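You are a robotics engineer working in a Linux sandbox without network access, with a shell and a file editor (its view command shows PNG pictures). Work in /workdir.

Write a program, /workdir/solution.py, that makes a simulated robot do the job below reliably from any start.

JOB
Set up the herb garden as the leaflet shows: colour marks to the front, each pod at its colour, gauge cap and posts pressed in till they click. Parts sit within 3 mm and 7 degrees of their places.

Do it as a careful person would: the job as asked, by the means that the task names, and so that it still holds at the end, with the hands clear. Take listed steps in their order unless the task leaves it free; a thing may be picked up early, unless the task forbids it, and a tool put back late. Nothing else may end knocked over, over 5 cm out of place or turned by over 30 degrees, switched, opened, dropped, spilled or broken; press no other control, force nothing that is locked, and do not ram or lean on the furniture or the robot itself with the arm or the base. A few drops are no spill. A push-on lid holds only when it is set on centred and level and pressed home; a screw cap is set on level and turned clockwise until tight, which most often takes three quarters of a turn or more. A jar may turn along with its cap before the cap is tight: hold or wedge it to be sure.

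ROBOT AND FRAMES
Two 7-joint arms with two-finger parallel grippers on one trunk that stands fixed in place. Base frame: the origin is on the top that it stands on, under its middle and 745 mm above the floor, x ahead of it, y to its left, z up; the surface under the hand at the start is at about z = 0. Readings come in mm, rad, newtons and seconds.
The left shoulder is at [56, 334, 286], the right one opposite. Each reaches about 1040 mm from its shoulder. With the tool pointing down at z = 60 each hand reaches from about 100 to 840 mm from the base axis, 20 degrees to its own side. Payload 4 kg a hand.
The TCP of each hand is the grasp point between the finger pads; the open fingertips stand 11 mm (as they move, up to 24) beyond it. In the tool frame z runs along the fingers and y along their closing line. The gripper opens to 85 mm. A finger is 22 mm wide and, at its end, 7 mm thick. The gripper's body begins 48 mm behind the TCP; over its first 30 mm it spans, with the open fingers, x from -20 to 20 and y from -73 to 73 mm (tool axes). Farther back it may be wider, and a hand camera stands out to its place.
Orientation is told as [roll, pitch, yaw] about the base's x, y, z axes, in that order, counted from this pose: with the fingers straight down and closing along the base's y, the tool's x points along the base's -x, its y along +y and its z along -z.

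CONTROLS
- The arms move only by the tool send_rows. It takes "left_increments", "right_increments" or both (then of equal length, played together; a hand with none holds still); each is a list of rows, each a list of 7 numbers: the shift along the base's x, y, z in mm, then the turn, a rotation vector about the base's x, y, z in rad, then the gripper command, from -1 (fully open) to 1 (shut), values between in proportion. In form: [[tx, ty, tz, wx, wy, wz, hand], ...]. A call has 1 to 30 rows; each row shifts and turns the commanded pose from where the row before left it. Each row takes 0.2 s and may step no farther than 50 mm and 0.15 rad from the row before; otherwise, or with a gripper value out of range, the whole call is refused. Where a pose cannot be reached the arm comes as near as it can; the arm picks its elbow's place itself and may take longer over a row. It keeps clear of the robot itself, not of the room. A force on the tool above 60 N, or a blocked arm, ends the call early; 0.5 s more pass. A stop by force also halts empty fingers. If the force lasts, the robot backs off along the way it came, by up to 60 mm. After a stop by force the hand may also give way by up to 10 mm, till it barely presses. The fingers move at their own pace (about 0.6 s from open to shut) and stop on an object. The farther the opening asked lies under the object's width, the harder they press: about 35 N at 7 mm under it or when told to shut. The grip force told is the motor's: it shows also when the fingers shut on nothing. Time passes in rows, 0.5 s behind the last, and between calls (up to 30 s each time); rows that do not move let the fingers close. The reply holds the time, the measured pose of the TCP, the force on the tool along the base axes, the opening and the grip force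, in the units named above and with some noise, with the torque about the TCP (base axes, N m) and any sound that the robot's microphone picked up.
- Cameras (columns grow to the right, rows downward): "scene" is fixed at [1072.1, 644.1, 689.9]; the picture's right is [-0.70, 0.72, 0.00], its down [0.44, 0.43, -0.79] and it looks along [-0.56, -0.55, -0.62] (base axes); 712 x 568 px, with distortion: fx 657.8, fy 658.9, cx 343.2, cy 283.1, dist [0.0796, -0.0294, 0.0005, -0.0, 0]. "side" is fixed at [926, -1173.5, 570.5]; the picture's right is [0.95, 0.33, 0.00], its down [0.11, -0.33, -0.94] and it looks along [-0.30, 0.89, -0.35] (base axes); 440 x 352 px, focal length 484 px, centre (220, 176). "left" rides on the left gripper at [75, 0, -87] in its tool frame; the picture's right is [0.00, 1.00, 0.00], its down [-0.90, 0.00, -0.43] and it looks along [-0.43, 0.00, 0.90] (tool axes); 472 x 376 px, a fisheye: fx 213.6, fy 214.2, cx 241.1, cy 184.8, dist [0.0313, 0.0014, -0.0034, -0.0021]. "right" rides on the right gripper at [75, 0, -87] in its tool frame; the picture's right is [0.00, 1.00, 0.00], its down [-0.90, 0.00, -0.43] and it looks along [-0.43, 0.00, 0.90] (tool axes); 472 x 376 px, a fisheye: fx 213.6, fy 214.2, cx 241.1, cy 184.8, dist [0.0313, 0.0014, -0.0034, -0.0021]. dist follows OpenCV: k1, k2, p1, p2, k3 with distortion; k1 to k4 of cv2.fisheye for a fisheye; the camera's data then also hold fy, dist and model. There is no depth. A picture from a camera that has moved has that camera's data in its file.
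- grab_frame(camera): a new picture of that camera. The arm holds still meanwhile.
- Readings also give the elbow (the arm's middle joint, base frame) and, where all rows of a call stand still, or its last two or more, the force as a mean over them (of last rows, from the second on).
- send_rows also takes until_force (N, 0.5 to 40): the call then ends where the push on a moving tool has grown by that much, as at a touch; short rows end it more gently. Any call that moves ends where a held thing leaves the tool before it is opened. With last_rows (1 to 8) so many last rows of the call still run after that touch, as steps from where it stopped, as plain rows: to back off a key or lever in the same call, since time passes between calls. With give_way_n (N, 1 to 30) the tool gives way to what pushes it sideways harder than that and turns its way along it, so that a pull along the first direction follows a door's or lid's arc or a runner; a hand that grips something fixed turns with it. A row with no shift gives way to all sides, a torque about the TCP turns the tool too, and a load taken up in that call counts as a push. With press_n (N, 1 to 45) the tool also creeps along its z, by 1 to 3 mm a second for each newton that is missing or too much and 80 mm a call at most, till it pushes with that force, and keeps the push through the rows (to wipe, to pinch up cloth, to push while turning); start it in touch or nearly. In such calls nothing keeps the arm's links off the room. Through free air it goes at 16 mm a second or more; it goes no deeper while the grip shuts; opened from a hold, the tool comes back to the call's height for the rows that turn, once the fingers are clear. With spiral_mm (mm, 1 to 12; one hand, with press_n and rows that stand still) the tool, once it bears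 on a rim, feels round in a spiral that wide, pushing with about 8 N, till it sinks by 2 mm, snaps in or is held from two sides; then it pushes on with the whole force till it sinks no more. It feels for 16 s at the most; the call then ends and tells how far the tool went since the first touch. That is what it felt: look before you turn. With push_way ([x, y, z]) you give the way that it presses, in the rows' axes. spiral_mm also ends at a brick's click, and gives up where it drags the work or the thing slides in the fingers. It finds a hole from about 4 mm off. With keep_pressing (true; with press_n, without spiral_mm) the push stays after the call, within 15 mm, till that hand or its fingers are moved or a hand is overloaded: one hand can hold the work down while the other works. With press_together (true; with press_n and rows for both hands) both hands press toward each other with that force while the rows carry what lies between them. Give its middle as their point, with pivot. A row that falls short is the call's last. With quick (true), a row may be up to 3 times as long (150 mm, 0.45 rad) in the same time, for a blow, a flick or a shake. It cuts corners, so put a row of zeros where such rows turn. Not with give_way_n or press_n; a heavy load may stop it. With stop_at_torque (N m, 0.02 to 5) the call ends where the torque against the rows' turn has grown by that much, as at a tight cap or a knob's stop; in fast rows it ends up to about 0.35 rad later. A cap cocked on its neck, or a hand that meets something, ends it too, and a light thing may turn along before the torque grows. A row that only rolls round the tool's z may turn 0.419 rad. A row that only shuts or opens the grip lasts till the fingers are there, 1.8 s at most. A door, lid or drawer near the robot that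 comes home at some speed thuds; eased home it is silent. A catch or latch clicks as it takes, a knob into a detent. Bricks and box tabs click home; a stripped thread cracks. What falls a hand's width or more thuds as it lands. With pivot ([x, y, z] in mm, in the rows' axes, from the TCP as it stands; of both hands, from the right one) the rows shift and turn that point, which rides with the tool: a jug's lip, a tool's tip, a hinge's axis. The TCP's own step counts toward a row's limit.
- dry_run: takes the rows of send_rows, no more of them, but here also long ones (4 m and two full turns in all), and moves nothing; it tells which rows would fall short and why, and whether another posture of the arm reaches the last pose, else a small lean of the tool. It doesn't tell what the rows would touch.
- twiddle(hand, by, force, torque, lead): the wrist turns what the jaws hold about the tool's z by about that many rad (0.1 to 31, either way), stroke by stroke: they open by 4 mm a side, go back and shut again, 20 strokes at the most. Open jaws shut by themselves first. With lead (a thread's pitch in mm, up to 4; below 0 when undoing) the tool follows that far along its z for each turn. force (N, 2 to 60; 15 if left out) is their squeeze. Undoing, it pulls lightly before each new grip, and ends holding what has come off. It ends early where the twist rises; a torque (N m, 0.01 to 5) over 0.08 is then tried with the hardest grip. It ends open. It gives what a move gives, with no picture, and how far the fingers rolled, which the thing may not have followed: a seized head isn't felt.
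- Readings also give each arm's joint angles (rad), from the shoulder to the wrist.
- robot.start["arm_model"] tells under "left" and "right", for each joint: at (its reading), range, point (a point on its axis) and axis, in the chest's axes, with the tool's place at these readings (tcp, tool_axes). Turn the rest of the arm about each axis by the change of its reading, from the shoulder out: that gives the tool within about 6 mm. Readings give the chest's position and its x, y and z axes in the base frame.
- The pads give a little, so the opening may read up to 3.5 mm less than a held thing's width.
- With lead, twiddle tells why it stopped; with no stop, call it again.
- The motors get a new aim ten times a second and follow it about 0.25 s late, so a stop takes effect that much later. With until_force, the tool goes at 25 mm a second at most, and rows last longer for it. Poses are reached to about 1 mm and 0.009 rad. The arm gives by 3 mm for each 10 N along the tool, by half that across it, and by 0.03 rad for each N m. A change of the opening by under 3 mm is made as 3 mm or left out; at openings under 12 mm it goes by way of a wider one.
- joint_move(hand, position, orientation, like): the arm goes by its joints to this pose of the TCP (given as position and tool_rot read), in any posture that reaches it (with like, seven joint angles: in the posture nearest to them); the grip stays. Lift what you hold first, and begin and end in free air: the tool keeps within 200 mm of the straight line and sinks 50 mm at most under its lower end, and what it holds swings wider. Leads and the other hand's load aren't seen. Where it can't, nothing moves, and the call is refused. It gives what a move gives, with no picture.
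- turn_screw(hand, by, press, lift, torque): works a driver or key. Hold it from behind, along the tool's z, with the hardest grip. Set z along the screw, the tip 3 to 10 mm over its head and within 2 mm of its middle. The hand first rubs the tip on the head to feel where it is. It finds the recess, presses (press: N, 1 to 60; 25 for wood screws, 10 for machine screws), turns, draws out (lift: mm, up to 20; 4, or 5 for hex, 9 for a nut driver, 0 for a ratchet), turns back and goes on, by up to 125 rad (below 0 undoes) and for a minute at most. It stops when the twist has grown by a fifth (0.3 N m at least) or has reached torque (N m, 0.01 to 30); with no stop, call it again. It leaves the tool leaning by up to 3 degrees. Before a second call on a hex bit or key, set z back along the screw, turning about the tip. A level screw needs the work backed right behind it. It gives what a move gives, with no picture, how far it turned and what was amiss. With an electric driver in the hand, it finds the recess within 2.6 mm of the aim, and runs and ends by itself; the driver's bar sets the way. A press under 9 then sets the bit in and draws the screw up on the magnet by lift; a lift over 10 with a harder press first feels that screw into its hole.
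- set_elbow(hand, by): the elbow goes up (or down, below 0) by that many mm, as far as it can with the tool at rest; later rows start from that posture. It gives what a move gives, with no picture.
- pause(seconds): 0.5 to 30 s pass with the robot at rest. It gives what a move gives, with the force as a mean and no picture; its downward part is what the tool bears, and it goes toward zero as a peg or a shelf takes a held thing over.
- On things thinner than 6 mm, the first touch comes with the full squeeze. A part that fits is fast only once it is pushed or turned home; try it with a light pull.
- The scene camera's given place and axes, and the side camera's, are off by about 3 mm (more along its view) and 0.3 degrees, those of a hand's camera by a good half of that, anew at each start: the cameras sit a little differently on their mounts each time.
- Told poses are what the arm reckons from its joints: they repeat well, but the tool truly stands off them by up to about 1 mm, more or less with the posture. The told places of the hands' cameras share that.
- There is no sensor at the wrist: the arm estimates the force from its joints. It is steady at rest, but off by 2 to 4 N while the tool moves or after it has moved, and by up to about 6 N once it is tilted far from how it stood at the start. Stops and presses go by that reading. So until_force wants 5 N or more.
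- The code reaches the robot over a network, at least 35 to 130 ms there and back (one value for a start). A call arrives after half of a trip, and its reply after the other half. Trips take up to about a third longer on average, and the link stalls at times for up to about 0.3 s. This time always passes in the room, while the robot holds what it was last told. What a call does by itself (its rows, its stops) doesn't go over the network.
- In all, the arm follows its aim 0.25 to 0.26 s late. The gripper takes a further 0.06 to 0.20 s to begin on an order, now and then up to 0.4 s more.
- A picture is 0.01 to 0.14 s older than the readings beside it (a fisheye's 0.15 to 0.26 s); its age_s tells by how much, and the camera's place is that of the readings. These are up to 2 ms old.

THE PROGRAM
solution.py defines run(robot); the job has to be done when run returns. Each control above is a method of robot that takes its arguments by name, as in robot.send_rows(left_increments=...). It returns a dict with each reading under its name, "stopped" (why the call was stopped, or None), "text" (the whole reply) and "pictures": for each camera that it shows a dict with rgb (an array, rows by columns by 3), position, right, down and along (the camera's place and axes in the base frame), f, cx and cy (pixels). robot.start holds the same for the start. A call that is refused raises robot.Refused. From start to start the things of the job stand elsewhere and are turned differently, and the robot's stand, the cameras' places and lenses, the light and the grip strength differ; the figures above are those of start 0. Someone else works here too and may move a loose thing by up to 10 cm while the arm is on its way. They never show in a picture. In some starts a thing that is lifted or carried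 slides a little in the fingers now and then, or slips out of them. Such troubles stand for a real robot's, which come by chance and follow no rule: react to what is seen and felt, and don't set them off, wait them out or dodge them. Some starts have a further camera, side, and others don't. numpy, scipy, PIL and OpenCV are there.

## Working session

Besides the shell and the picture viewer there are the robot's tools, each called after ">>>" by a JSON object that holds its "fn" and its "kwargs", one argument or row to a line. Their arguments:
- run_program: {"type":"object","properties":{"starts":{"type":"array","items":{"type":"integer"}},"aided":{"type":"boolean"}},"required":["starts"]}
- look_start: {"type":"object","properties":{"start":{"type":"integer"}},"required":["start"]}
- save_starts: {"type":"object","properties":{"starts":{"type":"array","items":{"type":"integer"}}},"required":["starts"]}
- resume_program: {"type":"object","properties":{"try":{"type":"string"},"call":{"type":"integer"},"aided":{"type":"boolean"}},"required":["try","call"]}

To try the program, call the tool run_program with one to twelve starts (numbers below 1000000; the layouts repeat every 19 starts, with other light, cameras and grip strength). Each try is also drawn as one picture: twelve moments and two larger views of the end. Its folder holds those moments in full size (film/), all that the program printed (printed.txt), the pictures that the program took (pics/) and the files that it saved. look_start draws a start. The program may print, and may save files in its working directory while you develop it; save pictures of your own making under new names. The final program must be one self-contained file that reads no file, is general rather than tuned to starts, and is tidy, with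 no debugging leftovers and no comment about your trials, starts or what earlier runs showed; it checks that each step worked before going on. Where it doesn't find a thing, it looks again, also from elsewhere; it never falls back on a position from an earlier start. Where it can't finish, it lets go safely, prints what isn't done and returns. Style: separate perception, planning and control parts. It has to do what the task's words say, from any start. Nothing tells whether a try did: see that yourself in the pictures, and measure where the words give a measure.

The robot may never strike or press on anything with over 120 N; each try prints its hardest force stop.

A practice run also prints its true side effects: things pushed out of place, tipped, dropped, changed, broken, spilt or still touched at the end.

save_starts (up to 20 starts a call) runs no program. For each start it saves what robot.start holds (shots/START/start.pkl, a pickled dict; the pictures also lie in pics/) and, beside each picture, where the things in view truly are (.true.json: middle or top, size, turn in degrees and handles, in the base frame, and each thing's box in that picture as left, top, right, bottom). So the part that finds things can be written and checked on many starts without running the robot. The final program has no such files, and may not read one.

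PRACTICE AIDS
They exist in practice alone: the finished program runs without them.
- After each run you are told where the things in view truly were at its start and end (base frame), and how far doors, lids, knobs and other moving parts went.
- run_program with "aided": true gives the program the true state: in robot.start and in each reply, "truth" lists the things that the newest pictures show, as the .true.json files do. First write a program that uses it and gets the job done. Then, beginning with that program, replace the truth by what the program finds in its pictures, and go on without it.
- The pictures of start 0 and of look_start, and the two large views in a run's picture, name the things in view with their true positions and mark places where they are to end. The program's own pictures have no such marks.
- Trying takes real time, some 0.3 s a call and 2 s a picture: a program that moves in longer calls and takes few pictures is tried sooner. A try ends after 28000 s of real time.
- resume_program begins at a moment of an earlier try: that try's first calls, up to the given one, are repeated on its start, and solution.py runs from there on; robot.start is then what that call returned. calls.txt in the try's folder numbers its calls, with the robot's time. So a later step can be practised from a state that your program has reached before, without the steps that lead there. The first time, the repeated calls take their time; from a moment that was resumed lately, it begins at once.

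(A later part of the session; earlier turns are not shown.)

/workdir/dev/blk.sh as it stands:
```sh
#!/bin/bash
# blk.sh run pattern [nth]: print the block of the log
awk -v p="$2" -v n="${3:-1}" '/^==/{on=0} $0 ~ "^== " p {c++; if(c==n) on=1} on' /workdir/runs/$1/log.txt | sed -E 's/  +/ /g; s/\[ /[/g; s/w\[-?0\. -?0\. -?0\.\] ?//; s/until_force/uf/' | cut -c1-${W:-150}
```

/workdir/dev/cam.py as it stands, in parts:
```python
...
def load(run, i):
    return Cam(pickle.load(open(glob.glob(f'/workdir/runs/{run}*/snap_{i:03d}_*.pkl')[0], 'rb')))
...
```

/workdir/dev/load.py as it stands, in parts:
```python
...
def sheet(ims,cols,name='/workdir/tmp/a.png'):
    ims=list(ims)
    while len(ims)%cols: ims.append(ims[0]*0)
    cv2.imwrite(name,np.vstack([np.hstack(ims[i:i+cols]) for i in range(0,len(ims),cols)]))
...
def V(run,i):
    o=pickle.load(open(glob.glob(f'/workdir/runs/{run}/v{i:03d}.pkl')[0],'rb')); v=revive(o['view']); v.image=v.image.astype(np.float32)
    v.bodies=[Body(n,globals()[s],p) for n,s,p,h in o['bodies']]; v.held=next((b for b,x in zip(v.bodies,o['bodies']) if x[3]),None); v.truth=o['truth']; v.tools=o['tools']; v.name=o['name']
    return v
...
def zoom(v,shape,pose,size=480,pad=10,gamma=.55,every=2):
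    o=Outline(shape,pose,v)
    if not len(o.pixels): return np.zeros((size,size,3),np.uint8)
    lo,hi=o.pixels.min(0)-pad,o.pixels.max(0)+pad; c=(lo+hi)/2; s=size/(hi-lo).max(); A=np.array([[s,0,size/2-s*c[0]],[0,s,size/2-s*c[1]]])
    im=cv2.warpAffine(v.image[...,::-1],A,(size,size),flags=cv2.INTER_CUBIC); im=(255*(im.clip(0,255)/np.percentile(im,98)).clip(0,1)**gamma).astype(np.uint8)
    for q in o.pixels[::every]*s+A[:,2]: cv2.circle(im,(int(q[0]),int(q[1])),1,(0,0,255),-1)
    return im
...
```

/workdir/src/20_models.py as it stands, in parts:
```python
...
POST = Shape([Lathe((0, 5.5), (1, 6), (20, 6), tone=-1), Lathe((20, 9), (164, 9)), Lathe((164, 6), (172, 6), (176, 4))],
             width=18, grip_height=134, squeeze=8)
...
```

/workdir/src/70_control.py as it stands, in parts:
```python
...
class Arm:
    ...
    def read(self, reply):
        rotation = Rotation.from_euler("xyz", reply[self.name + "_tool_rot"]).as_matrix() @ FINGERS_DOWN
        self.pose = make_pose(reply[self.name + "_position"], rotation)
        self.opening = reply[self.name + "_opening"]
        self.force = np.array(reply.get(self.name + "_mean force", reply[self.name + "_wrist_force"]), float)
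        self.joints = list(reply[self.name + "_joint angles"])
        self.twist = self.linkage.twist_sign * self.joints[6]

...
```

```bash
cd /workdir && cat src/60_plan.py src/20_models.py
```

```text
# ---------------------------------------------------------------------------
# Planning: reach, clearance and routes
# ---------------------------------------------------------------------------

MAX_STRETCH = 718.0     # from the shoulder to the wrist
MIN_STRETCH = 290.0
MIN_RANGE = 170.0       # the same, measured level
MAX_TWIST = 2.5         # of the hand, counted from where its camera is on the side away from the shoulder
MAX_TILT = 1.1          # of the fingers from straight down
MAX_BEND = 1.98         # of the hand against the forearm
FAR = 40.0              # gaps wider than this are all alike
ROUTE_GAP = 20.0
UNWINDING_HEIGHT = 410.0


def tool_rotation(heading, pitch=0.0):
    """Fingers down, turned about the vertical; a pitch above 0 points them toward the camera's side."""
    return turn(UP * heading) @ turn([0, pitch, 0]) @ FINGERS_DOWN


class Linkage:
    """The build of one arm, as far as planning needs it. Its methods take one pose or a stack of them."""

    def __init__(self, start, name):
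        model = start["arm_model"][name]
        chest = make_pose(start["chest position"], np.array(start["chest axes"], float).T)
        self.shoulder = transform(chest, model["point"][1])
        self.twist_sign = -np.sign(np.dot(model["axis"][6], model["tool_axes"][2]))

    def span(self, poses):
        return poses[..., :3, 3] - WRIST_LENGTH * poses[..., :3, 2] - self.shoulder

    def stretch(self, poses):
        return np.linalg.norm(self.span(poses), axis=-1)

    def range(self, poses):
        return np.linalg.norm(self.span(poses)[..., :2], axis=-1)

    def elbow(self, poses, raised=1.0):
        """The elbow's place, counted from the shoulder, when it is raised by that share of what it can be."""
        ahead, stretch = unit(self.span(poses)), np.minimum(self.stretch(poses), MAX_STRETCH)[..., None]
        along = (UPPER_ARM ** 2 - FOREARM ** 2 + stretch ** 2) / (2 * stretch)
        rise = raised * np.sqrt(np.maximum(UPPER_ARM ** 2 - along ** 2, 0))
        return along * ahead + rise * unit(UP - ahead * ahead[..., 2:])

    def bend(self, poses):
        forearm = unit(self.span(poses) - self.elbow(poses))
        return np.arccos(np.clip((forearm * poses[..., :3, 2]).sum(-1), -1, 1))

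    def reaches(self, poses):
        stretch = self.stretch(poses)
        return (stretch < MAX_STRETCH) & (stretch > MIN_STRETCH) & (self.range(poses) > MIN_RANGE) & (self.bend(poses) < MAX_BEND)

    def bearing(self, poses):
        span = self.span(poses)
        return np.arctan2(span[..., 1], span[..., 0])

    def twist(self, poses, near=0.0):
        heading = np.arctan2(-poses[..., 0, 1], poses[..., 1, 1])
        return near + wrap(heading - self.bearing(poses) - np.pi - near)

    def heading(self, poses, near=0.0):
        """The tool's turn about the vertical, on the branch that the last joint can follow."""
        return self.bearing(poses) + np.pi + self.twist(poses, near)

    def links(self, poses):
        """Points along the upper arm and the forearm."""
        span, elbow = self.span(poses), self.elbow(poses, 0.85)
        points = [elbow * share for share in np.linspace(0.2, 1, 9)]
        points += [elbow + (span - elbow) * share for share in np.linspace(0.2, 1, 5)]
        return self.shoulder + np.stack(points, -2)

    def line(self, first, last, shares, near=0.0):
        """Poses on the straight way between two poses; `near` is about the twist at the first."""
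        headings = self.heading(first, near), self.heading(last)
        leans = [turn(-UP * heading) @ pose[:3, :3] for heading, pose in zip(headings, (first, last))]
        shares = np.asarray(shares, float)[:, None]
        poses = np.tile(np.eye(4), (len(shares), 1, 1))
        poses[:, :3, :3] = (turn(UP * (headings[0] + (headings[1] - headings[0]) * shares))
                            @ turn(turn_between(*leans) * shares) @ leans[0])
        poses[:, :3, 3] = first[:3, 3] + (last - first)[:3, 3] * shares
        return poses

    def steps(self, first, last, shift, angle, near=0.0):
        """How many steps of the given size the way takes."""
        poses = self.line(first, last, (0, 0.1), near)
        return 10 * max(np.linalg.norm((poses[1] - poses[0])[:3, 3]) / shift, np.linalg.norm(turn_between(*poses)) / angle)


def ball_centres(poses, balls):
    return balls[:, :3] @ np.swapaxes(poses[..., :3, :3], -1, -2) + poses[..., None, :3, 3]


def gaps_to(centres, radii, bodies):
    """For each set of balls, the narrowest gap to the table and to each of the bodies (last axis)."""
    radii = np.broadcast_to(radii, centres.shape[:-1])
    gaps = [(centres[..., 2] - radii - TRAY_FLOOR).min(-1)]
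    for body in bodies:
        near = np.linalg.norm(centres - body.middle, axis=-1) < body.shape.radius + radii + FAR
        gap = np.full(near.shape, FAR)
        gap[near] = body.distance(centres[near]) - radii[near]
        gaps.append(gap.min(-1))
    return np.minimum(np.stack(gaps, -1), FAR)


def hand_gaps(poses, balls, bodies):
    return gaps_to(ball_centres(poses, balls), balls[:, 3], bodies)


def link_gap(linkage, poses, bodies):
    tall = [body for body in bodies if body.middle[2] > 80]
    return gaps_to(linkage.links(poses), LINK_RADIUS, tall).min(-1)


def with_load(balls, shape, local):
    """The hand's balls together with points all over the box round a held shape."""
    extents = zip(shape.vertices.min(0), shape.vertices.max(0))
    points = lattice(*(np.linspace(low, high, int((high - low) / 26) + 2) for low, high in extents))
    return np.vstack([balls, np.c_[transform(local, points), np.zeros(len(points))]])


def plan_route(linkage, start, goal, balls, bodies, near=0.0):
    """The shortest clear way: straight, or up, across (if need be, round) and down. None if there is none."""
    def clear(first, last, margin):
        count = int(linkage.steps(first, last, 18, 0.15, near if first is not bend else 0.0)) + 2
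        poses = linkage.line(first, last, np.linspace(0, 1, count), near if first is not bend else 0.0)
        return (linkage.reaches(poses[1:]).all() and hand_gaps(poses, balls, bodies).min() >= margin
                and link_gap(linkage, poses[1:], bodies).min() > 0)

    def raised(pose):
        poses = np.array([shifted(pose, UP * rise) for rise in np.arange(0, 330, 22)])
        return poses[(hand_gaps(poses, balls, bodies).min(-1) >= ROUTE_GAP) & (linkage.stretch(poses) < MAX_STRETCH + 8)]

    bend = None
    if clear(start, goal, max(min(ROUTE_GAP, hand_gaps(np.array([start, goal]), balls, bodies).min() - 1), 8)):
        return [goal]
    sideways = unit(np.cross(UP, (goal - start)[:3, 3]))
    options = [(first, last, aside) for first in raised(start) for last in raised(goal)
               for aside in (0, -90, 90, -180, 180)]
    options.sort(key=lambda o: o[0][2, 3] + o[1][2, 3] + 0.5 * abs(o[0][2, 3] - o[1][2, 3]) + 2 * abs(o[2]))
    for first, last, aside in options[:400]:
        bend = shifted(linkage.line(first, last, [0.5], near)[0], sideways * aside) if aside else None
        corners = [first, last] if bend is None else [first, bend, last]
        if all(clear(a, b, ROUTE_GAP - 2) for a, b in zip(corners, corners[1:])):
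            return corners + [goal]
    return None


def plan_vantages(linkage, current, eye_in_tool, target, height, bodies, twist=None):
    """Clear poses of an open hand whose camera has the target well in view from `height`, the best first."""
    bearing = heading_of(target - linkage.shoulder)
    inward = -np.array([np.cos(bearing), np.sin(bearing), 0])
    wanted = np.clip(linkage.twist(current), -1.0, 1.0) if twist is None else twist
    poses, costs = [], []
    for change, back, rise, pitch in lattice((0, -0.4, 0.4, -0.9, 0.9), np.arange(-120, 200, 30), (0, 40, 90), (0, 0.3)):
        rotation = tool_rotation(bearing + np.pi + wanted + change, pitch)
        sight = rotation @ [-0.17, 0, 1]
        poses.append(make_pose(target + sight * (height + rise) / sight[2] + inward * back - rotation @ eye_in_tool, rotation))
        costs.append(abs(back) + rise + 80 * abs(change) + 150 * pitch)
    poses = np.array(poses)
    usable = (linkage.stretch(poses) < MAX_STRETCH - 10) & (linkage.range(poses) > MIN_RANGE + 110)
    usable &= np.abs(linkage.twist(poses)) < MAX_TWIST
    usable[usable] = hand_gaps(poses[usable], hand_balls(FULL_OPENING), bodies).min(-1) > ROUTE_GAP + 5
    usable[usable] = link_gap(linkage, poses[usable], bodies) > 5
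    return list(poses[usable][np.argsort(np.array(costs)[usable])])


def plan_overlooks(linkage, grasp, eye_in_tool, part, bodies):
    """Poses, turned like the grasp, from which the camera looks down on the part from close by."""
    aside = (transform(grasp, eye_in_tool) - part.middle) * [1, 1, 0]
    poses = np.array([shifted(grasp, UP * rise - aside * share) for rise in (70, 100, 130, 170, 210, 250)
                      for share in (0.9, 0.5, 0.0)])
    usable = linkage.reaches(poses) & (hand_gaps(poses, hand_balls(FULL_OPENING), bodies).min(-1) > ROUTE_GAP)
    return list(poses[usable])


def plan_unwinding(linkage, current):
    """A pose near the current one, so high that the arm can change its posture there."""
    bearing, reach = linkage.bearing(current), np.clip(linkage.range(current), 380, 480)
    position = linkage.shoulder + reach * np.array([np.cos(bearing), np.sin(bearing), 0])
    return make_pose([*position[:2], UNWINDING_HEIGHT], tool_rotation(bearing + np.pi))


def plan_parking(linkage, current, busy, bodies):
    """A pose for an idle hand that keeps well away from the points `busy`; None if it is so already."""
    def distance(pose):
        own = np.vstack([ball_centres(pose, hand_balls(FULL_OPENING))[::3], linkage.links(pose)[6:]])
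        return np.linalg.norm(own[:, None] - busy, axis=2).min()

    if distance(current) > 170:
        return None
    outward = np.sign(linkage.shoulder[1])
    poses = [make_pose(linkage.shoulder + [380 * np.cos(bearing), 380 * np.sin(bearing), 80], tool_rotation(bearing + np.pi))
             for bearing in outward * np.arange(0.2, 1.5, 0.2)]
    poses = [pose for pose in poses if hand_gaps(pose, hand_balls(FULL_OPENING), bodies).min() > ROUTE_GAP]
    return max(poses, key=lambda pose: min(distance(pose), 260))


# ---------------------------------------------------------------------------
# Planning: grasps
# ---------------------------------------------------------------------------

SPINS = np.arange(24) * np.pi / 12
PITCHES = (0.0, 0.2, -0.2, 0.4, -0.4, 0.6, -0.6)
SIDE_PITCHES = [sign * pitch for pitch in (0.6, 0.8, 1.0, 1.55, 2.15, 2.35, 2.55) for sign in (1, -1)]
APPROACH_ROOM = 14.0    # the jaws come to a part this much wider than it is
RELEASE_ROOM = 9.0


def grip_frame(shape, spin, pitch):
    """The tool's pose in the frame of the part that it holds."""
    rotation = tool_rotation(spin, pitch)
    bite = min((shape.height - shape.grip_height) / 2, 16.0)
    height = shape.grip_height + bite * np.cos(pitch) + PAD_HALF_WIDTH * abs(np.sin(pitch))
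    return make_pose(UP * height - rotation[:, 2] * (tip_depth(shape.width) - bite), rotation)


def side_grip_frame(shape, spin, pitch):
    """The same for a fallen part: the fingers come from its side and stop short of what it rests on."""
    rotation = tool_rotation(spin, pitch)
    bite = min((shape.width / 2 - 3 - PAD_HALF_WIDTH * abs(np.cos(pitch))) / abs(np.sin(pitch)), 6.0)
    return make_pose(UP * (shape.height - 16) - rotation[:, 2] * (tip_depth(shape.width) - bite), rotation)


def grip_depth(tool, part):
    """How far the fingertips reach down past the part's highest point."""
    tips = lattice((-PAD_HALF_WIDTH, PAD_HALF_WIDTH), (0,), (tip_depth(part.shape.width),))
    return transform(part.pose, part.shape.vertices)[:, 2].max() - transform(tool, tips)[:, 2].min()


def between_jaws(shape, seen, planned):
    """A part's pose in the tool frame once the pads have centred it and squared it to themselves."""
    if not shape.round:
        return make_pose([seen[0, 3], planned[1, 3], seen[2, 3]], seen[:3, :3])
    axis = unit(seen[:3, 2] * [1, 0, 1])
    return make_pose(seen[:3, 3] * [1, 0, 1], turn(np.cross(seen[:3, 2], axis)) @ seen[:3, :3])


def work_costs(linkage, poses, lift, opening, bodies):
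    """How awkward it is to work at each pose and to rise from it by `lift`; infinite where it cannot be done."""
    lifted = level_pose(0, 0, lift) @ poses
    stretch, twist = np.maximum(linkage.stretch(poses), linkage.stretch(lifted)), np.abs(linkage.twist(poses))
    tilt, jaws_level = np.arccos(np.clip(-poses[:, 2, 2], -1, 1)), np.abs(poses[:, 2, 1]) < 0.2
    usable = linkage.reaches(poses) & linkage.reaches(lifted) & (twist < MAX_TWIST) & (tilt < MAX_TILT) & jaws_level
    gaps = hand_gaps(poses[usable], hand_balls(opening), bodies)
    gaps[:, 0] += TRAY_FLOOR
    arm_gap = link_gap(linkage, poses[usable], bodies)
    costs = np.full(len(poses), np.inf)
    costs[usable] = np.where((gaps.min(1) > 0.5) & (arm_gap > 0),
                             4 * np.exp(-gaps / 5).sum(1) + 2 * np.exp(-arm_gap / 10), np.inf)
    return (costs + 1.5 * ramp(stretch, 670, MAX_STRETCH) + ramp(twist, 1.6, MAX_TWIST)
            + 2 * ramp(linkage.range(poses), MIN_RANGE + 110, MIN_RANGE) + 1.5 * tilt + 3 * ramp(tilt, 0.7, MAX_TILT))


def like_poses(shape, pose):
    """The poses in which the shape looks as it does in this one."""
    turns = SPINS if shape.round else SPINS[::12] if shape is LAMP else SPINS[:1]
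    return np.array([pose @ level_pose(0, 0, 0, angle) for angle in turns])


def plan_setting(linkage, current, shape, grip, goal, entry, drop, bodies):
    """The best way round for a part held with this grip to come to its goal, or to `drop` above it; None if there is none."""
    goals = like_poses(shape, goal)
    for rise in (0, drop):
        tools = level_pose(0, 0, rise) @ goals @ grip
        costs = work_costs(linkage, tools, entry + 40, shape.width + RELEASE_ROOM, bodies)
        costs += 0.15 * np.abs(linkage.twist(tools) - linkage.twist(current))
        if np.isfinite(costs.min()):
            return goals[np.argmin(costs)]
    return None


def plan_presses(linkage, current, top, bodies):
    """Poses in which the shut fingertips bear on the point `top`, the best first."""
    poses, costs = [], []
    for change, pitch in product((0, 0.5, -0.5, 1.0, -1.0, 1.6, -1.6), PITCHES):
        rotation = tool_rotation(linkage.heading(current) + change, pitch)
        lowest = -np.sign(np.round(rotation[2, 0], 3)) * (PAD_HALF_WIDTH - 2)
        poses.append(make_pose(top - rotation @ [lowest, 0, tip_depth(0)], rotation))
        costs.append(0.3 * abs(change) + 15 * abs(pitch))
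    costs = costs + work_costs(linkage, np.array(poses), 25, 0, bodies)
    return [poses[index] for index in np.argsort(costs) if np.isfinite(costs[index])]


@dataclass
class Transfer:
    """One way to move a part: the hand, the tool's pose in the part's frame, and the part's pose at the end."""
    part: Body
    hand: str
    grip: np.ndarray
    goal: np.ndarray
    cost: float

    @property
    def awkward(self):
        """Whether it had better be stood up first; a post is too slender for that."""
        return self.part.fallen and self.part.shape is not POST and self.cost > 8.5


def plan_transfers(linkages, part, goal, entry, bodies):
    """Ways to take the part and to set it down at the goal, the best first."""
    shape, goals, transfers = part.shape, like_poses(part.shape, goal), []
    spins = SPINS[::12] if shape is LAMP else SPINS
    frame, pitches = (side_grip_frame, SIDE_PITCHES) if part.fallen else (grip_frame, PITCHES)
    for (hand, linkage), pitch in product(linkages.items(), pitches):
        grips = np.array([frame(shape, spin, pitch) for spin in spins])
        picks, places = part.pose @ grips, goals[None] @ grips[:, None]
        pick_costs = work_costs(linkage, picks, 75, min(shape.width + APPROACH_ROOM, FULL_OPENING), bodies)
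        if not np.isfinite(pick_costs).any():
            continue
        if shape.round:
            costs = work_costs(linkage, places[0], entry + 40, shape.width + RELEASE_ROOM, bodies)
            place_costs = np.array([np.roll(costs, -index) for index in range(len(spins))])
        else:
            place_costs = work_costs(linkage, places.reshape(-1, 4, 4), entry + 40, shape.width + RELEASE_ROOM,
                                     bodies).reshape(len(spins), -1)
        costs = pick_costs[:, None] + place_costs + abs(pitch) * (not part.fallen)
        costs += 0.15 * np.abs(linkage.twist(places) - linkage.twist(picks)[:, None])
        if shape is DECK:
            costs += np.cos(spins)[:, None] ** 2
        transfers += [Transfer(part, hand, grips[i], goals[j], costs[i, j]) for i, j in enumerate(costs.argmin(1))
                      if np.isfinite(costs[i, j])]
    return sorted(transfers, key=lambda transfer: transfer.cost)


def plan_stopovers(linkages, part, places, bodies):
    """Ways to stand a fallen part up at one of the places or, failing that, to lay it so that it can be stood up."""
    shape = part.shape
    raising = np.array([side_grip_frame(shape, spin, pitch) for spin in (0, np.pi) for pitch in (0.8, -0.8)])

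    def handy(pose):
        return (min(body.distance(transform(pose, shape.vertices)).min() for body in bodies) > 10
                and min(work_costs(linkage, pose @ raising, 75, shape.width + APPROACH_ROOM, bodies).min()
                        for linkage in linkages.values()) < 7)

    lying = (place @ turned(UP * heading) @ shape.resting(shape.lying) for place in places for heading in SPINS[::3])
    for goals in ([] if shape is POST else places, filter(handy, lying)):
        transfers = [transfer for goal in goals for transfer in plan_transfers(linkages, part, goal, 0, bodies)[:3]]
        if transfers:
            return transfers
    return []


def plan_withdrawal(linkage, current, least, balls, bodies):
    """How far a hand has to rise, by `least` or more, to be clear of everything."""
    rises = least + np.arange(0, 200, 8.0)
    poses = np.array([shifted(current, UP * rise) for rise in rises])
    enough = (hand_gaps(poses, balls, bodies).min(-1) > 12) | (linkage.stretch(poses) > MAX_STRETCH)
    return rises[np.argmax(enough)]


# ---------------------------------------------------------------------------
# Models: the parts
# ---------------------------------------------------------------------------

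@dataclass
class Shape:
    """Convex solids, and closed lines that show on their top faces, each with its inside's tone."""
    solids: list
    lines: list = field(default_factory=list)
    width: float = 0.0          # across the jaws
    grip_height: float = 0.0    # the fingertips reach down to here
    squeeze: float = 3.0        # the jaws are asked for this much under the width
    round: bool = True
    softness: float = 0.0       # its outline is blurred over about this much
    lying: float = np.pi / 2    # its lean when it lies on its side

    def __post_init__(self):
        self.vertices = np.vstack([solid.vertices for solid in self.solids])
        self.height = self.vertices[:, 2].max()
        self.middle = UP * self.height / 2
        self.radius = np.linalg.norm(self.vertices - self.middle, axis=1).max()

    def distance(self, points):
        return np.min([solid.distance(points) for solid in self.solids], axis=0)

    def floor(self, pose):
        """The height of its lowest point."""
        return transform(pose, self.vertices)[:, 2].min()

    def resting(self, lean):
        """Its pose when it is tipped toward +x by `lean` and rests on z = 0, with its middle over the origin."""
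        pose = turned([0, lean, 0])
        return shifted(pose, [-transform(pose, self.middle)[0], 0, -self.floor(pose)])

    def nearest_rest(self, pose, floor):
        """For a round shape: the lean (standing, lying or upside down) and the level place nearest to the pose."""
        lean = min((0.0, self.lying, np.pi), key=lambda lean: abs(lean - lean_of(pose)))
        heading = heading_of(pose[:3, 1]) - np.pi / 2 if lean != self.lying else heading_of(pose[:3, 2])
        return lean, level_pose(*transform(pose, self.middle)[:2], floor, heading)


def mark_line(x):
    corners = [circle(5, DECK_THICKNESS, x + 13.5 * a, MARK_Y + 3 * b, 16) for a, b in lattice((-1, 1), (-1, 1))]
    corners = np.vstack(corners)
    return corners[cv2.convexHull(corners[:, :2].astype(np.float32), returnPoints=False)[:, 0]]


TANK_HEIGHT = 70.0
TANK_FLOOR = 4.0
LEDGE_HEIGHT = 62.0
POST_XS = (-148.5, 148.5)
DECK_THICKNESS = 8.0
HOLE_XS = (-104.0, -47.0, 47.0, 104.0)
MARK_Y = -37.0
TRAY_FLOOR = 4.0
RAISED = 30.0           # a part whose lowest point is above this rests on the garden

TANK = Shape([Box(330, 112, 0, TANK_HEIGHT, 1)],
             [(rectangle(330, 112, TANK_HEIGHT), 1), (rectangle(264, 100, TANK_HEIGHT), -1)]
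             + [(circle(6.6, TANK_HEIGHT, x), -1) for x in POST_XS], round=False)
DECK = Shape([Box(263, 99, 0, DECK_THICKNESS, None), Lathe((DECK_THICKNESS, 13), (24, 13), tone=None)],
             [(rectangle(263, 99, DECK_THICKNESS), 0)]
             + [(circle(18.25, DECK_THICKNESS, x), 0) for x in HOLE_XS] + [(mark_line(x), -1) for x in HOLE_XS],
             width=26, grip_height=10, squeeze=8, round=False)
GARDEN = Shape(TANK.solids, [line for line in TANK.lines if line is not TANK.lines[1]]
               + [(loop + UP * LEDGE_HEIGHT, tone) for loop, tone in DECK.lines], round=False)
FLOAT = Shape([Lathe((0, 8), (1, 9), (70, 9), tone=1), Lathe((70, 9), (94, 9))], [(circle(9, 94), 0)],
              width=18, grip_height=83)
CAP = Shape([Lathe((0, 16.3), (41, 16.2)), Lathe((41, 15.8), (44, 15.7), (44.7, 15))], width=32, grip_height=24, squeeze=8)
BASKET = Shape([Lathe((0, 14), (32, 18.4), tone=-1), Lathe((32, 21.6), (41.5, 21.6), (45, 20.2), tone=-1)],
               [(circle(17.7, 45), -1)], width=43, grip_height=34, lying=1.34)
POD = Shape([Lathe((0, 10.6), (40, 14.6)), Lathe((40, 14.3), (54, 14.3))], [(circle(14.3, 54), 0)],
            width=28.6, grip_height=44.5, lying=1.47)
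DOME = Shape([Lathe((0, 23.6), (28, 22.7), (34, 22), (39, 16.3), (42.5, 9.5), (44, 0.5))],
             width=49, grip_height=12, squeeze=4, softness=1.6, lying=1.6)
DOME_SHELL = Shape([Lathe((0, 24.2), (28, 24), (32, 22.8), (36, 20), (39, 16.6), (41.5, 12.2), (43, 7.9), (44, 0.5))])
POST = Shape([Lathe((0, 5.5), (1, 6), (20, 6), tone=-1), Lathe((20, 9), (164, 9)), Lathe((164, 6), (172, 6), (176, 4))],
             width=18, grip_height=134, squeeze=8)
LAMP = Shape([Box(324, 48, 0, 20, 1)], [(rectangle(324, 48, 20), 1)], width=48, grip_height=3, squeeze=8, round=False)
LEAFLET_LEAN = 0.48
LEAFLET = Shape([Box(430, 304, -3, 0, 1)], round=False)


class Body:
    """A thing in the room. It rides with its parent, which is another body or a hand."""

    def __init__(self, name, shape, pose):
        self.name, self.shape = name, shape
        self.parent, self.local = None, pose

    @property
    def pose(self):
        return self.local if self.parent is None else self.parent.pose @ self.local

    @pose.setter
    def pose(self, pose):
        self.local = squared(pose if self.parent is None else inverse(self.parent.pose) @ pose)

    @property
    def middle(self):
        return transform(self.pose, self.shape.middle)

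    @property
    def fallen(self):
        return self.shape.round and lean_of(self.pose) > 0.7

    def attach(self, parent):
        pose, self.parent = self.pose, parent
        self.pose = pose

    def distance(self, points):
        return self.shape.distance(transform(inverse(self.pose), points))

    def hides(self, points, eye):
        """Which of the points lie behind this body."""
        span = np.linalg.norm(eye - points, axis=1)
        sight, offset = unit(eye - points), self.middle - points
        nearest = (offset * sight).sum(1)
        hidden = np.linalg.norm(offset - sight * nearest[:, None], axis=1) < self.shape.radius + 2
        if hidden.any():
            steps = nearest[hidden, None] + self.shape.radius * np.linspace(-1, 1, 28)
            rays = points[hidden, None] + sight[hidden, None] * np.clip(steps, 4, span[hidden, None])[..., None]
            hidden[hidden] = self.distance(rays).min(1) < 1.0
        return hidden


# ---------------------------------------------------------------------------
# Models: the arm, and the hand in its tool frame
# ---------------------------------------------------------------------------

FULL_OPENING = 85.0
PAD_HALF_WIDTH = 11.0
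WRIST_LENGTH = 310.0
UPPER_ARM, FOREARM, LINK_RADIUS = 421.0, 314.0, 48.0
ARM_FOOT = Shape([Lathe((0, LINK_RADIUS), (330, LINK_RADIUS))])


def tip_depth(opening):
    """How far the fingertips stand beyond the TCP."""
    return np.sqrt(57.0 ** 2 - (opening / 2 - 5.5) ** 2) - 32.7


def hand_blocks(opening):
    """The corners of the convex pieces of the hand that its own camera sees."""
    gap, tip = opening / 2, tip_depth(opening)
    pieces = [np.vstack([lattice((-11, 11), (gap, gap + 7.5), (tip,)),
                         lattice((-11, 11), (gap, gap + 14.5), (tip - 5, tip - 40))]),
              np.vstack([lattice((-15, 15), (gap + 2, gap + 22), (tip - 37,)),
                         lattice((-20, 20), (gap, gap + 33), (tip - 46,)), lattice((-20, 20), (6, 74), (-85,))])]
    return pieces + [piece * [1, -1, 1] for piece in pieces] + [lattice((-20, 20), (-30, 30), (-54, -90))]


def hand_balls(opening):
    """The hand and the wrist as balls: rows of x, y, z and radius."""
    gap, tip = opening / 2, tip_depth(opening)
    side = np.vstack([lattice((-11, 0, 11), (gap, gap + 7.5), (tip, tip - 12, tip - 26), (0,)),
                      lattice((-11, 0, 11), (gap + 14,), (tip - 5, tip - 18, tip - 32), (0,)),
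                      [[0, gap + 17, tip - 52, 15], [0, gap / 2 + 36, tip / 2 - 66, 15], [0, 53, -80, 15],
                       [0, gap / 2 + 12, -60, 20], [0, 18, -72, 24], [60, 28, -158, 24]]])
    middle = [[0, 0, -115, 41], [-42, 0, -103, 26], [82, 0, -101, 23], [55, 0, -117, 12], [60, 0, -158, 24]]
    wrist = [[0, 0, z, 46] for z in np.linspace(-160, -WRIST_LENGTH - 20, 5)]
    return np.vstack([side, side * [1, -1, 1, 1], middle, wrist])
```

```bash
cd /workdir && W=190 dev/blk.sh 021_start61 post 1 | head -70
```

```text
== post -148.5 t471.0 cpu 51
 choose 292 post [397. 274. 92.] lean 0.00 left pitch 0.0 cost 0.1 to [378. 2. 52.] lean 0.00
 #347 t474.4 l n10 d[-271.1 144.5 86.3] w[-3. 8. 109.] -> [338.4, 240.9, 231.9] F[0.6 -1.1 -1.2] o85.2/0.1 
 pic 110 left #348
 refine True post edge 0.55 [397.6 273. 4. ] yaw -0.00 tilt [0. 2.]
 #350 t476.2 l n4 d[58.6 32.8 -9.9] w[-2. -1. 0.] -> [397.8, 273.8, 222.3] F[-1.4 -1.1 -0.3] o32.8/0.1 
 pic 111 left #351
 refine True post edge 0.34 [397.6 273.3 4. ] yaw 0.00 tilt [-0. -0.]
 #352 t479.6 l n13 d[0. 0. -60.] {'uf': 8.0} -> [397.6, 273.6, 162.0] F[0.5 -1.2 0.1] o32.8/0.1 
 #353 t480.6 l n1 d[0. 0. 0.] -> [397.7, 273.6, 162.3] F[0.4 -1.2 0.2] o18.4/22.2 
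 #354 t481.9 l n3 d[0. 0. 25.] -> [397.3, 273.7, 187.4] F[-0.8 -0.6 -2.4] o18.0/22.4 
 #356 t484.4 l n9 d[-19.3 -271.7 99.8] w[2. -2. -640.] -> [377.5, 1.6, 287.5] F[-1.2 0.6 -1.9] o18.4/22.1 
 pic 112 left #357
 pic 113 scene #358
 held 0.29 moved [-0. -0.1 -0. ] [-0. -0. -0.]
 garden True 0.84/0.81/448 [515.2 59.6 0.1] yaw 23.04 tilt [-0. -0.]
 #359 t487.0 l n4 d[-0. -0.4 -37.1] -> [378.2, 1.6, 249.5] F[-1.2 -0.3 -0.6] o18.4/22.6 
 #360 t488.1 l n2 d[0. -0.7 -11. ] -> [379.6, -0.5, 248.4] F[-2.1 1.1 16.4] o18.4/22.5 
 #361 t489.1 l n2 d[-0.8 1.7 -14.6] w[-2. 14. -5.] -> [378.8, 2.0, 236.6] F[-2.4 1.2 20.1] o18.4/23.8 
 #362 t490.1 l n2 d[-0.2 -0.8 -2. ] -> [378.8, 1.6, 234.5] F[-2.3 2.9 20.7] o18.8/23.0 
 #363 t491.1 l n2 d[-0.2 -0.8 -0.5] -> [379.3, 0.8, 233.8] F[-2.1 3.6 21.3] o18.8/23.3 
 part in tank frame [-147.4 0.2 75.5] yaw -59.83 tilt [-5. -5.] 1.13
 #364 t492.9 l n6 d[0. 0. -29.] {'uf': 8.0} -> [380.2, 1.4, 216.5] F[-0.5 0.7 -2.1] o18.0/21.6 TOUCH 
 part in tank frame [-145.5 1.5 58.2] yaw -59.71 tilt [-10. -12.] 1.0
 pic 114 left #365
 pic 115 scene #366
 held 0.41 moved [12.5 -0.8 -2.5] [1. 82. 0.]
 #367 t511.2 l n3 d[0. 0. 0.] {'press_n': 10, 'spiral_mm': 4} -> [381.8, 1.2, 211.0] F[-0.8 -0.6 6.5] o18.0/22.6 {'the left tool went since the first touch': [1.2, 0.3, -1.5]}
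 part in tank frame [-134.4 -6.8 55.2] yaw -60.90 tilt [-72. 41.] 
 #368 t512.7 l n1 d[0. 0. 0.] -> [381.5, 1.1, 210.9] F[-1.1 -0.9 -0.4] o27.2/0.0 
 #369 t514.3 l n5 d[0. 0. 66.2] -> [381.8, 3.1, 272.5] F[-2.1 -0.4 -1.6] o27.2/0.1 
 pic 116 left #370
 garden True 0.85/0.83/452 [515.2 59.4 0. ] yaw 23.05 tilt [-0. -0.]
 #371 t515.8 l n1 d[0. 0. 0.] -> [381.9, 3.3, 271.9] F[-2.1 -0.4 -1.7] o0.0/22.9 
 #373 t517.2 l n3 d[-3.4 -2. -8.4] w[-9. 8. -0.] -> [378.2, 1.5, 263.5] F[0.2 0.3 1.1] o0.0/22.5 
 #374 t518.6 l n4 d[0. 0. -17.] {'uf': 8.0} -> [378.4, 1.1, 246.4] F[-0.4 -1.3 0.8] o0.0/23.1 
 #375 t519.8 l n3 d[0. 0. -7.] -> [378.6, 1.0, 239.4] F[-2.6 -1.1 0.4] o0.0/22.5 
 #376 t521.0 l n3 d[0. 0. -7.] -> [378.6, 0.9, 233.0] F[-1.4 -0.1 -0.4] o0.0/22.4 
 #377 t522.2 l n3 d[0. 0. 17.] -> [378.0, 1.3, 249.9] F[-0.6 -0.3 -3.4] o0.0/22.6 
 #378 t523.3 l n2 d[0. 0. 25.] -> [378.0, 1.5, 275.2] F[-1.8 0.2 -1.8] o0.0/22.3 
 pic 117 left #379
 garden True 0.82/0.78/441 [515.1 59.5 0.1] yaw 23.02 tilt [-0. -0.]
 #380 t524.6 l n1 d[0. 0. 0.] -> [378.0, 1.6, 274.9] F[-1.8 0.2 -1.7] o0.0/23.0 
 #382 t526.0 l n3 d[-0.1 0.1 -10.9] -> [377.8, 1.4, 264.0] F[-0.9 -0.5 -0.4] o0.0/23.0 
 #383 t527.4 l n4 d[0. 0. -17.] {'uf': 8.0} -> [377.9, 1.6, 247.2] F[-1.9 0.2 0.1] o0.0/22.6 
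 #384 t528.6 l n3 d[0. 0. -7.] -> [378.3, 1.1, 240.4] F[-2.3 0.8 1.4] o0.0/22.7 
 #385 t529.9 l n3 d[0. 0. -7.] -> [378.1, 1.2, 233.7] F[0.4 0.3 1. ] o0.0/22.7 
 #386 t531.1 l n3 d[0. 0. 17.] -> [377.9, 1.3, 250.9] F[-0.5 -0.7 -2. ] o0.0/21.9 
 #387 t532.1 l n2 d[0. 0. 25.] -> [378.0, 1.2, 275.8] F[-0.3 0.1 -2.2] o0.0/22.4 
 pic 118 left #388
 garden True 0.84/0.81/442 [515. 59.5 0.1] yaw 23.05 tilt [-0. -0.]
 #389 t533.2 l n1 d[0. 0. 0.] -> [378.0, 1.3, 275.5] F[-0.2 0.1 -2.1] o0.0/22.7 
 #391 t534.7 l n3 d[-0. -0.1 -11. ] -> [378.0, 1.1, 264.6] F[-1.3 0.4 -0.5] o0.0/22.7 
 #392 t536.1 l n4 d[0. 0. -17.] {'uf': 8.0} -> [378.0, 1.5, 247.7] F[-0.5 1.1 -0.3] o0.0/23.4 
 #393 t537.3 l n3 d[0. 0. -7.] -> [377.9, 1.3, 240.5] F[0. -0.4 0. ] o0.0/22.6 
 #394 t538.6 l n3 d[0. 0. -7.] -> [377.9, 1.3, 234.4] F[-1.3 0. -1.1] o0.0/22.9 
 #395 t539.8 l n3 d[0. 0. 17.] -> [378.1, 1.3, 251.6] F[-0.8 -0.9 -3.2] o0.0/22.4 
 #396 t540.9 l n2 d[0. 0. 25.] -> [378.0, 1.2, 276.6] F[0.5 0. -1.9] o0.0/23.1 
 pic 119 left #397
 pic 120 scene #398
 garden True 0.86/0.83/439 [515.1 59.6 0.1] yaw 23.04 tilt [-0. -0.]
 seated False post colour None edge [0.14, 0.05] 0.37/0.32/118 [-150.4 0.9 51.5] yaw -60.00 tilt [11. -5.]
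 #400 t543.8 l n8 d[-52.2 -25.7 -2.5] w[0. 0. -822.] -> [325.5, -24.0, 273.1] F[0.3 0.4 -1.7] o85.2/0.1 
 pic 121 left #401
 #403 t545.7 l n5 d[52.5 104.8 0. ] w[-0. -0. 260.] -> [378.9, 80.5, 273.7] F[-1.9 -1.4 -2.1] o85.2/0.1 
 pic 122 left #404
 pic 123 scene #405
 garden True 0.89/0.87/991 [514.9 58.9 0.1] yaw 23.07 tilt [-0. -0.]
 seated False post colour None edge [0.11, 0.13, 0.02] 0.35/0.30/190 [-148.1 1.5 51.9] yaw -60.00 tilt [-2. -9.]
 #406 t549.3 l n10 d[55.3 330.1 93.7] w[-0. -0. 876.] -> [433.5, 411.4, 367.2] F[-1.6 -1.2 -0.4] o85.2/0.1 
```

```bash
cd /workdir && cat > tmp/t30.py <<'E'
exec(open('dev/load.py').read())
ims=[]
for n in (112,113,114,115):
    v=V('021_start61',n)
    ims.append(zoom(v,POST,v.held.pose,size=480,pad=25))
sheet(ims,2)
E
python3 tmp/t30.py
```

```text
(no output)
```

View /workdir/tmp/a.png

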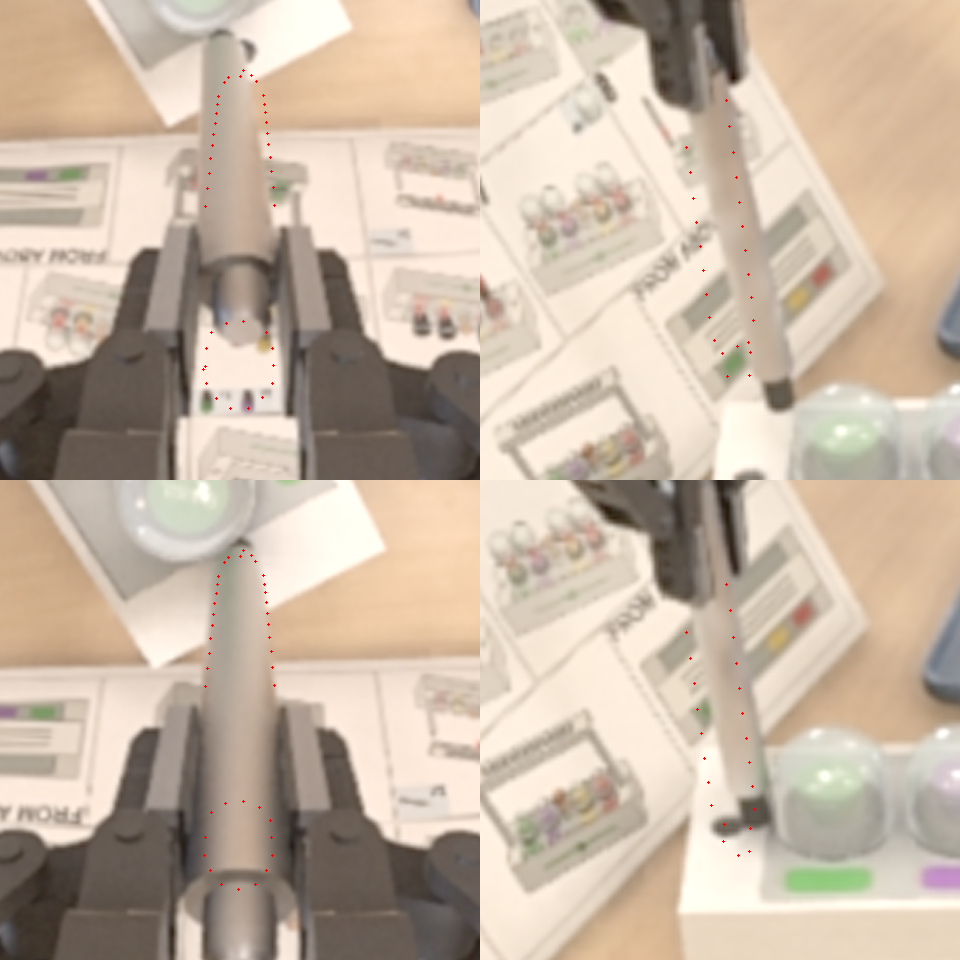

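```bash
cd /workdir && cat src/30_view.py
```

```text
# ---------------------------------------------------------------------------
# Perception: pictures
# ---------------------------------------------------------------------------

def told_pose(picture):
    left, _, right = np.linalg.svd(np.array([picture["right"], picture["down"], picture["along"]], float).T)
    return make_pose(picture["position"], left @ right)


class View:
    """One picture with its camera. `mount` corrects the camera's told pose."""

    def __init__(self, picture, mount=np.eye(4)):
        self.told = told_pose(picture)
        self.pose = self.told @ mount
        self.focal = np.array([picture["f"], picture.get("fy", picture["f"])], float)
        self.centre = np.array([picture["cx"], picture["cy"]], float)
        self.dist = np.array(picture.get("dist", np.zeros(5)), float)
        self.fisheye = picture.get("model") == "fisheye"
        self.image = cv2.GaussianBlur(np.asarray(picture["rgb"], np.float32), (0, 0), 0.6)
        self.size = np.array(self.image.shape[1::-1])
        self.free = np.zeros(self.image.shape[:2], np.uint8)
        self.free[3:-3, 3:-3] = 1
        if self.fisheye:
            rows, columns = np.indices(self.free.shape)
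            self.free[np.hypot(columns - self.size[0] / 2, rows - self.size[1] / 2) > 0.53 * self.size[0]] = 0
        self.wood = np.zeros(3, np.float32)
        self._maps = {}

    @property
    def eye(self):
        return self.pose[:3, 3]

    def project(self, points):
        local = (points - self.eye) @ self.pose[:3, :3]
        flat, depth, k = local[..., :2], local[..., 2:], self.dist
        if self.fisheye:
            radius = np.linalg.norm(flat, axis=-1, keepdims=True) + 1e-9
            angle = np.minimum(np.arctan2(radius, depth), 1.5)
            square = angle * angle
            bent = angle * (1 + square * (k[0] + square * (k[1] + square * (k[2] + square * k[3]))))
            return flat / radius * bent * self.focal + self.centre
        flat = flat / np.maximum(depth, 1.0)
        square = np.minimum((flat * flat).sum(-1, keepdims=True), 1.5)
        tangential = 2 * flat * (flat @ k[[3, 2]])[..., None] + square * k[[3, 2]]
        return (flat * (1 + square * (k[0] + square * (k[1] + square * k[4]))) + tangential) * self.focal + self.centre

    def at(self, layer, pixels):
        """The values of a picture-sized layer at the nearest pixels."""
        index = np.clip(np.rint(pixels), 0, self.size - 1).astype(np.intp)
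        return layer[index[..., 1], index[..., 0]]

    def shows(self, pixels):
        return self.at(self.free, pixels) > 0

    def hide(self, corners, margin=2):
        """Takes the convex body with these corners out of the picture."""
        spans = corners[:, None, None] + (corners - corners[:, None])[:, :, None] * np.linspace(0, 0.5, 4)[:, None]
        hull = cv2.convexHull(np.rint(self.project(spans.reshape(-1, 3))).clip(-5000, 5000).astype(np.int32))
        cv2.fillConvexPoly(self.free, hull, 0)
        cv2.polylines(self.free, [hull], True, 0, 2 * margin)

    def hide_balls(self, centres, radii):
        ahead = (centres - self.eye) @ self.pose[:3, 2] > 0
        sizes = 1.2 * self.focal[0] * (radii + 4) / np.linalg.norm(centres - self.eye, axis=1)
        for pixel, size in zip(self.project(centres[ahead]), sizes[ahead]):
            cv2.circle(self.free, np.rint(pixel).astype(int).tolist(), int(size) + 1, 0, -1)

    def without(self, bodies):
        """The same picture with these bodies taken out of it."""
        view = copy.copy(self)
        view.free = self.free.copy()
        for body in bodies:
            for solid in body.shape.solids:
                corners = transform(body.pose, solid.vertices[::max(len(solid.vertices) // 24, 1)])
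                if ((corners - self.eye) @ self.pose[:3, 2] > 0).any():
                    view.hide(corners, 1)
        return view

    def cached(self, key, compute):
        if key not in self._maps:
            self._maps[key] = compute()
        return self._maps[key]

    def log_colours(self):
        """Per pixel: log brightness, log red over green, log blue over green."""
        def compute():
            log = np.log(cv2.GaussianBlur(self.image, (0, 0), 0.7) + 3)
            return np.dstack([log.mean(2), log[..., 0] - log[..., 1], log[..., 2] - log[..., 1]])
        return self.cached("log", compute)

    def edge_tensor(self, blur):
        """Per pixel: the xx, xy and yy products of the colour gradient, relative to the brightness."""
        def compute():
            smooth = cv2.GaussianBlur(self.image, (0, 0), blur)
            scale = (1 + blur) / 16 / (smooth.mean(2, keepdims=True) + DARK_LEVEL)
            gx, gy = (cv2.Sobel(smooth, cv2.CV_32F, *order) * scale for order in ((1, 0), (0, 1)))
            return np.dstack([(gx * gx).mean(2), (gx * gy).mean(2), (gy * gy).mean(2)])
        return self.cached(("tensor", blur), compute)


# ---------------------------------------------------------------------------
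# Perception: fitting a shape's edges to pictures
# ---------------------------------------------------------------------------

DARK_LEVEL = 30.0       # added to the brightness, so that grain in the dark makes no edges
CLEAR_EDGE = 0.025      # relative contrast per pixel of an edge that is plain to see
RAY_STEPS = np.geomspace(1.0, 120.0, 16)


def sample_loop(loop, eye, spacing):
    """Points and directions along a closed line, `spacing` rad apart as seen from the eye."""
    ends = np.roll(loop, -1, 0)
    pieces = np.linspace(0, 1, 9)[:-1, None] if len(loop) < 12 else np.zeros((1, 1))
    starts = (loop[:, None] + (ends - loop)[:, None] * pieces).reshape(-1, 3)
    steps = np.roll(starts, -1, 0) - starts
    sight = unit(starts - eye)
    arc = np.r_[0, np.cumsum(np.linalg.norm(np.roll(sight, -1, 0) - sight, axis=1))]
    count = max(12, int(arc[-1] / spacing))
    place = np.interp((np.arange(count) + 0.5) / count * arc[-1], arc, np.arange(len(arc)))
    index = np.minimum(place.astype(int), len(starts) - 1)
    return starts[index] + steps[index] * (place - index)[:, None], unit(steps[index])


def silhouette(solid, eye):
    """The solid's outline from the eye, anticlockwise like the lines drawn on a top face."""
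    sight = unit(solid.vertices - eye)
    ahead = unit(sight.mean(0))
    for _ in range(20):
        ahead = unit(ahead + 0.1 * sight[np.argmin(sight @ ahead)] * ((sight @ ahead).min() < 0.2))
    across = unit(np.cross(ahead, np.eye(3)[np.argmin(np.abs(ahead))]))
    flat = np.stack([sight @ across, sight @ np.cross(across, ahead)], 1) / np.maximum(sight @ ahead, 1e-3)[:, None]
    return solid.vertices[cv2.convexHull(1000 * flat.astype(np.float32), returnPoints=False)[:, 0]]


class Outline:
    """The edges of a shape at a pose that one view should show, as points in the base frame."""

    def __init__(self, shape, pose, view, others=(), spacing=3.0):
        eye = transform(inverse(pose), view.eye)
        loops = [(silhouette(solid, eye), solid.tone, None) for solid in shape.solids if solid.tone is not None]
        loops += [(loop, tone, loop[0, 2]) for loop, tone in shape.lines]
        points, tangents, tones = [], [], []
        for loop, tone, height in loops:
            along, direction = sample_loop(loop, eye, spacing / view.focal[0])
            points.append(along)
            tangents.append(direction)
            tones.append(np.full(len(along), tone if height is None or eye[2] > height else 0))
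        points, tangents, tones = np.vstack(points), np.vstack(tangents), np.concatenate(tones)
        rays = points[:, None] + unit(eye - points)[:, None] * RAY_STEPS[:, None]
        keep = shape.distance(rays).min(1) > -0.4
        points, whole = transform(pose, points), keep.sum()
        keep &= view.shows(view.project(points))
        for other in others:
            keep[keep] = ~other.hides(points[keep], view.eye)
        self.share = keep.sum() / max(whole, 1)
        self.view, self.points, self.tones = view, points[keep], tones[keep]
        self.blur = shape.softness * view.focal[0] / np.linalg.norm(eye - shape.middle)
        self.pixels = view.project(self.points)
        direction = unit(view.project(self.points + 0.1 * tangents[keep] @ pose[:3, :3].T) - self.pixels)
        self.outward = np.stack([-direction[:, 1], direction[:, 0]], 1)

    def score(self, offsets, blur):
        """For each shift of the shape: how well the picture's edges follow the outline (about 0 to 1)."""
        pixels = self.view.project(self.points + offsets[:, None])
        xx, xy, yy = np.moveaxis(self.view.at(self.view.edge_tensor(blur), pixels), -1, 0)
        nx, ny = self.outward.T
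        across = np.sqrt(np.maximum(nx * nx * xx + 2 * nx * ny * xy + ny * ny * yy, 0))
        along = np.sqrt(np.maximum(xx + yy - across * across, 0))
        agreement = (across - along) / (across + along + CLEAR_EDGE)
        return (agreement * self.view.shows(pixels)).sum(1)

    def match(self, reach):
        """For each point: the outward offset (px) of the likeliest edge within reach, and its weight."""
        reach, margin = reach + self.blur / 2, int(4 * self.blur)
        offsets = 0.5 * np.arange(-int(2 * reach) - 3 - margin, int(2 * reach) + 4 + margin)
        sideways = self.outward[:, ::-1] * [1, -1]
        probes = self.pixels[:, None] + self.outward[:, None] * offsets[:, None]
        profile = 0
        for side in (-1, 0, 1):
            where = (probes + side * sideways[:, None]).astype(np.float32)
            profile = profile + cv2.remap(self.view.image, where, None, cv2.INTER_CUBIC, None, cv2.BORDER_REPLICATE) / 3
        if margin:
            profile = ndimage.gaussian_filter1d(profile, 2 * self.blur, axis=1)[:, margin:-margin]
            offsets, probes = offsets[margin:-margin], probes[:, margin:-margin]
        slope = profile[:, :-2] - profile[:, 2:]
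        size = np.sqrt((slope * slope).mean(2))
        contrast = size * np.hypot(1, self.blur) / (profile[:, 1:-1].mean(2) + DARK_LEVEL)
        contrast *= np.where(slope[..., 1:].sum(2) * self.tones[:, None] < 0, 0.25, 1.0)
        before, here, after = size[:, :-2], size[:, 1:-1], size[:, 2:]
        merit = (contrast / (contrast + 2 * CLEAR_EDGE))[:, 1:-1]
        merit *= (here >= before) & (here > after) & self.view.shows(probes[:, 2:-2])
        places = offsets[2:-2] + 0.25 * (before - after) / np.minimum(before - 2 * here + after, -1e-6)
        best = np.argmax(merit * np.exp(-0.5 * (offsets[2:-2] / reach) ** 2), axis=1)[:, None]
        weight = np.take_along_axis(merit, best, 1)[:, 0]
        return np.where(weight > 0, np.take_along_axis(places, best, 1)[:, 0], 0), weight

    def gradient(self):
        """Outward motion in the picture (px) for each mm that a point moves along the base's axes."""
        moved = self.view.project(self.points[:, None] + 0.01 * np.eye(3)) - self.pixels[:, None]
        return (moved * self.outward[:, None]).sum(2) / 0.01


@dataclass
class Fit:
    pose: np.ndarray
    support: float      # share of the outline that lies on an edge
    count: int          # points of the outline in view
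    weakest: float = 0  # the same share among the points that fix it in the level direction where it is least


def fit_shape(shape, pose, views, freedom, others=(), frame=None, reaches=(4, 3, 2, 1.5, 1.5), mount_freedom=None):
    """Moves the shape till its outline lies on the pictures' edges.

    `freedom` is how far it is expected to shift and turn, along the axes and
    about the origin of `frame`. With `mount_freedom` the mount of the views'
    common camera is adjusted as well, in the views themselves.
    """
    frame = make_pose(pose[:3, 3]) if frame is None else frame
    axes, pivot = frame[:3, :3], frame[:3, 3]
    spread = np.r_[freedom, 0.12, np.full(6, 1e-9) if mount_freedom is None else mount_freedom]
    total, start, told = np.zeros(13), pose, [view.pose for view in views]
    for reach in reaches:
        rows, gaps, weights = [], [], []
        for view in views:
            outline = Outline(shape, pose, view, others)
            if len(outline.points) == 0:
                continue
            gap, weight = outline.match(reach)
            slope, camera = outline.gradient(), view.pose[:3, :3]
            rows.append(np.c_[slope @ axes, np.cross(outline.points - pivot - axes @ total[:3], slope) @ axes,
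                              np.where(outline.tones == 0, 1, outline.tones),
                              -slope @ camera, -np.cross(outline.points - view.eye, slope) @ camera] * spread)
            gaps.append(gap)
            weights.append(weight)
        if not rows:
            return Fit(pose, 0.0, 0)
        rows, gaps, weights = np.vstack(rows), np.concatenate(gaps), np.concatenate(weights)
        gaps, count = gaps - rows[:, 6] * total[6] / spread[6], len(gaps)
        step = np.zeros(13)
        for tolerance in np.geomspace(reach / 1.5, reach / 4, 6):
            trust = weights ** 2 / (1 + ((gaps - rows @ step) / tolerance) ** 2) ** 2 * 10 / np.sqrt(count)
            step = np.linalg.solve(rows.T @ (rows * trust[:, None]) + np.eye(13), rows.T @ (trust * gaps) - total / spread)
        agree = (np.abs(gaps - rows @ step) < 0.7) & (weights > 0.15)
        facing = np.abs(unit(rows[:, :2] / spread[:2]) @ circle(1, 0, count=8)[:4, :2].T) ** 4
        support, weakest = agree.mean(), (agree @ facing / (facing.sum(0) + 1)).min()
        total += step * spread
        pose = frame @ make_pose(total[:3], turn(total[3:6])) @ inverse(frame) @ start
        if mount_freedom is not None:
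            for view, before in zip(views, told):
                view.pose = before @ make_pose(total[7:10], turn(total[10:]))
    return Fit(pose, support, count, weakest)
```

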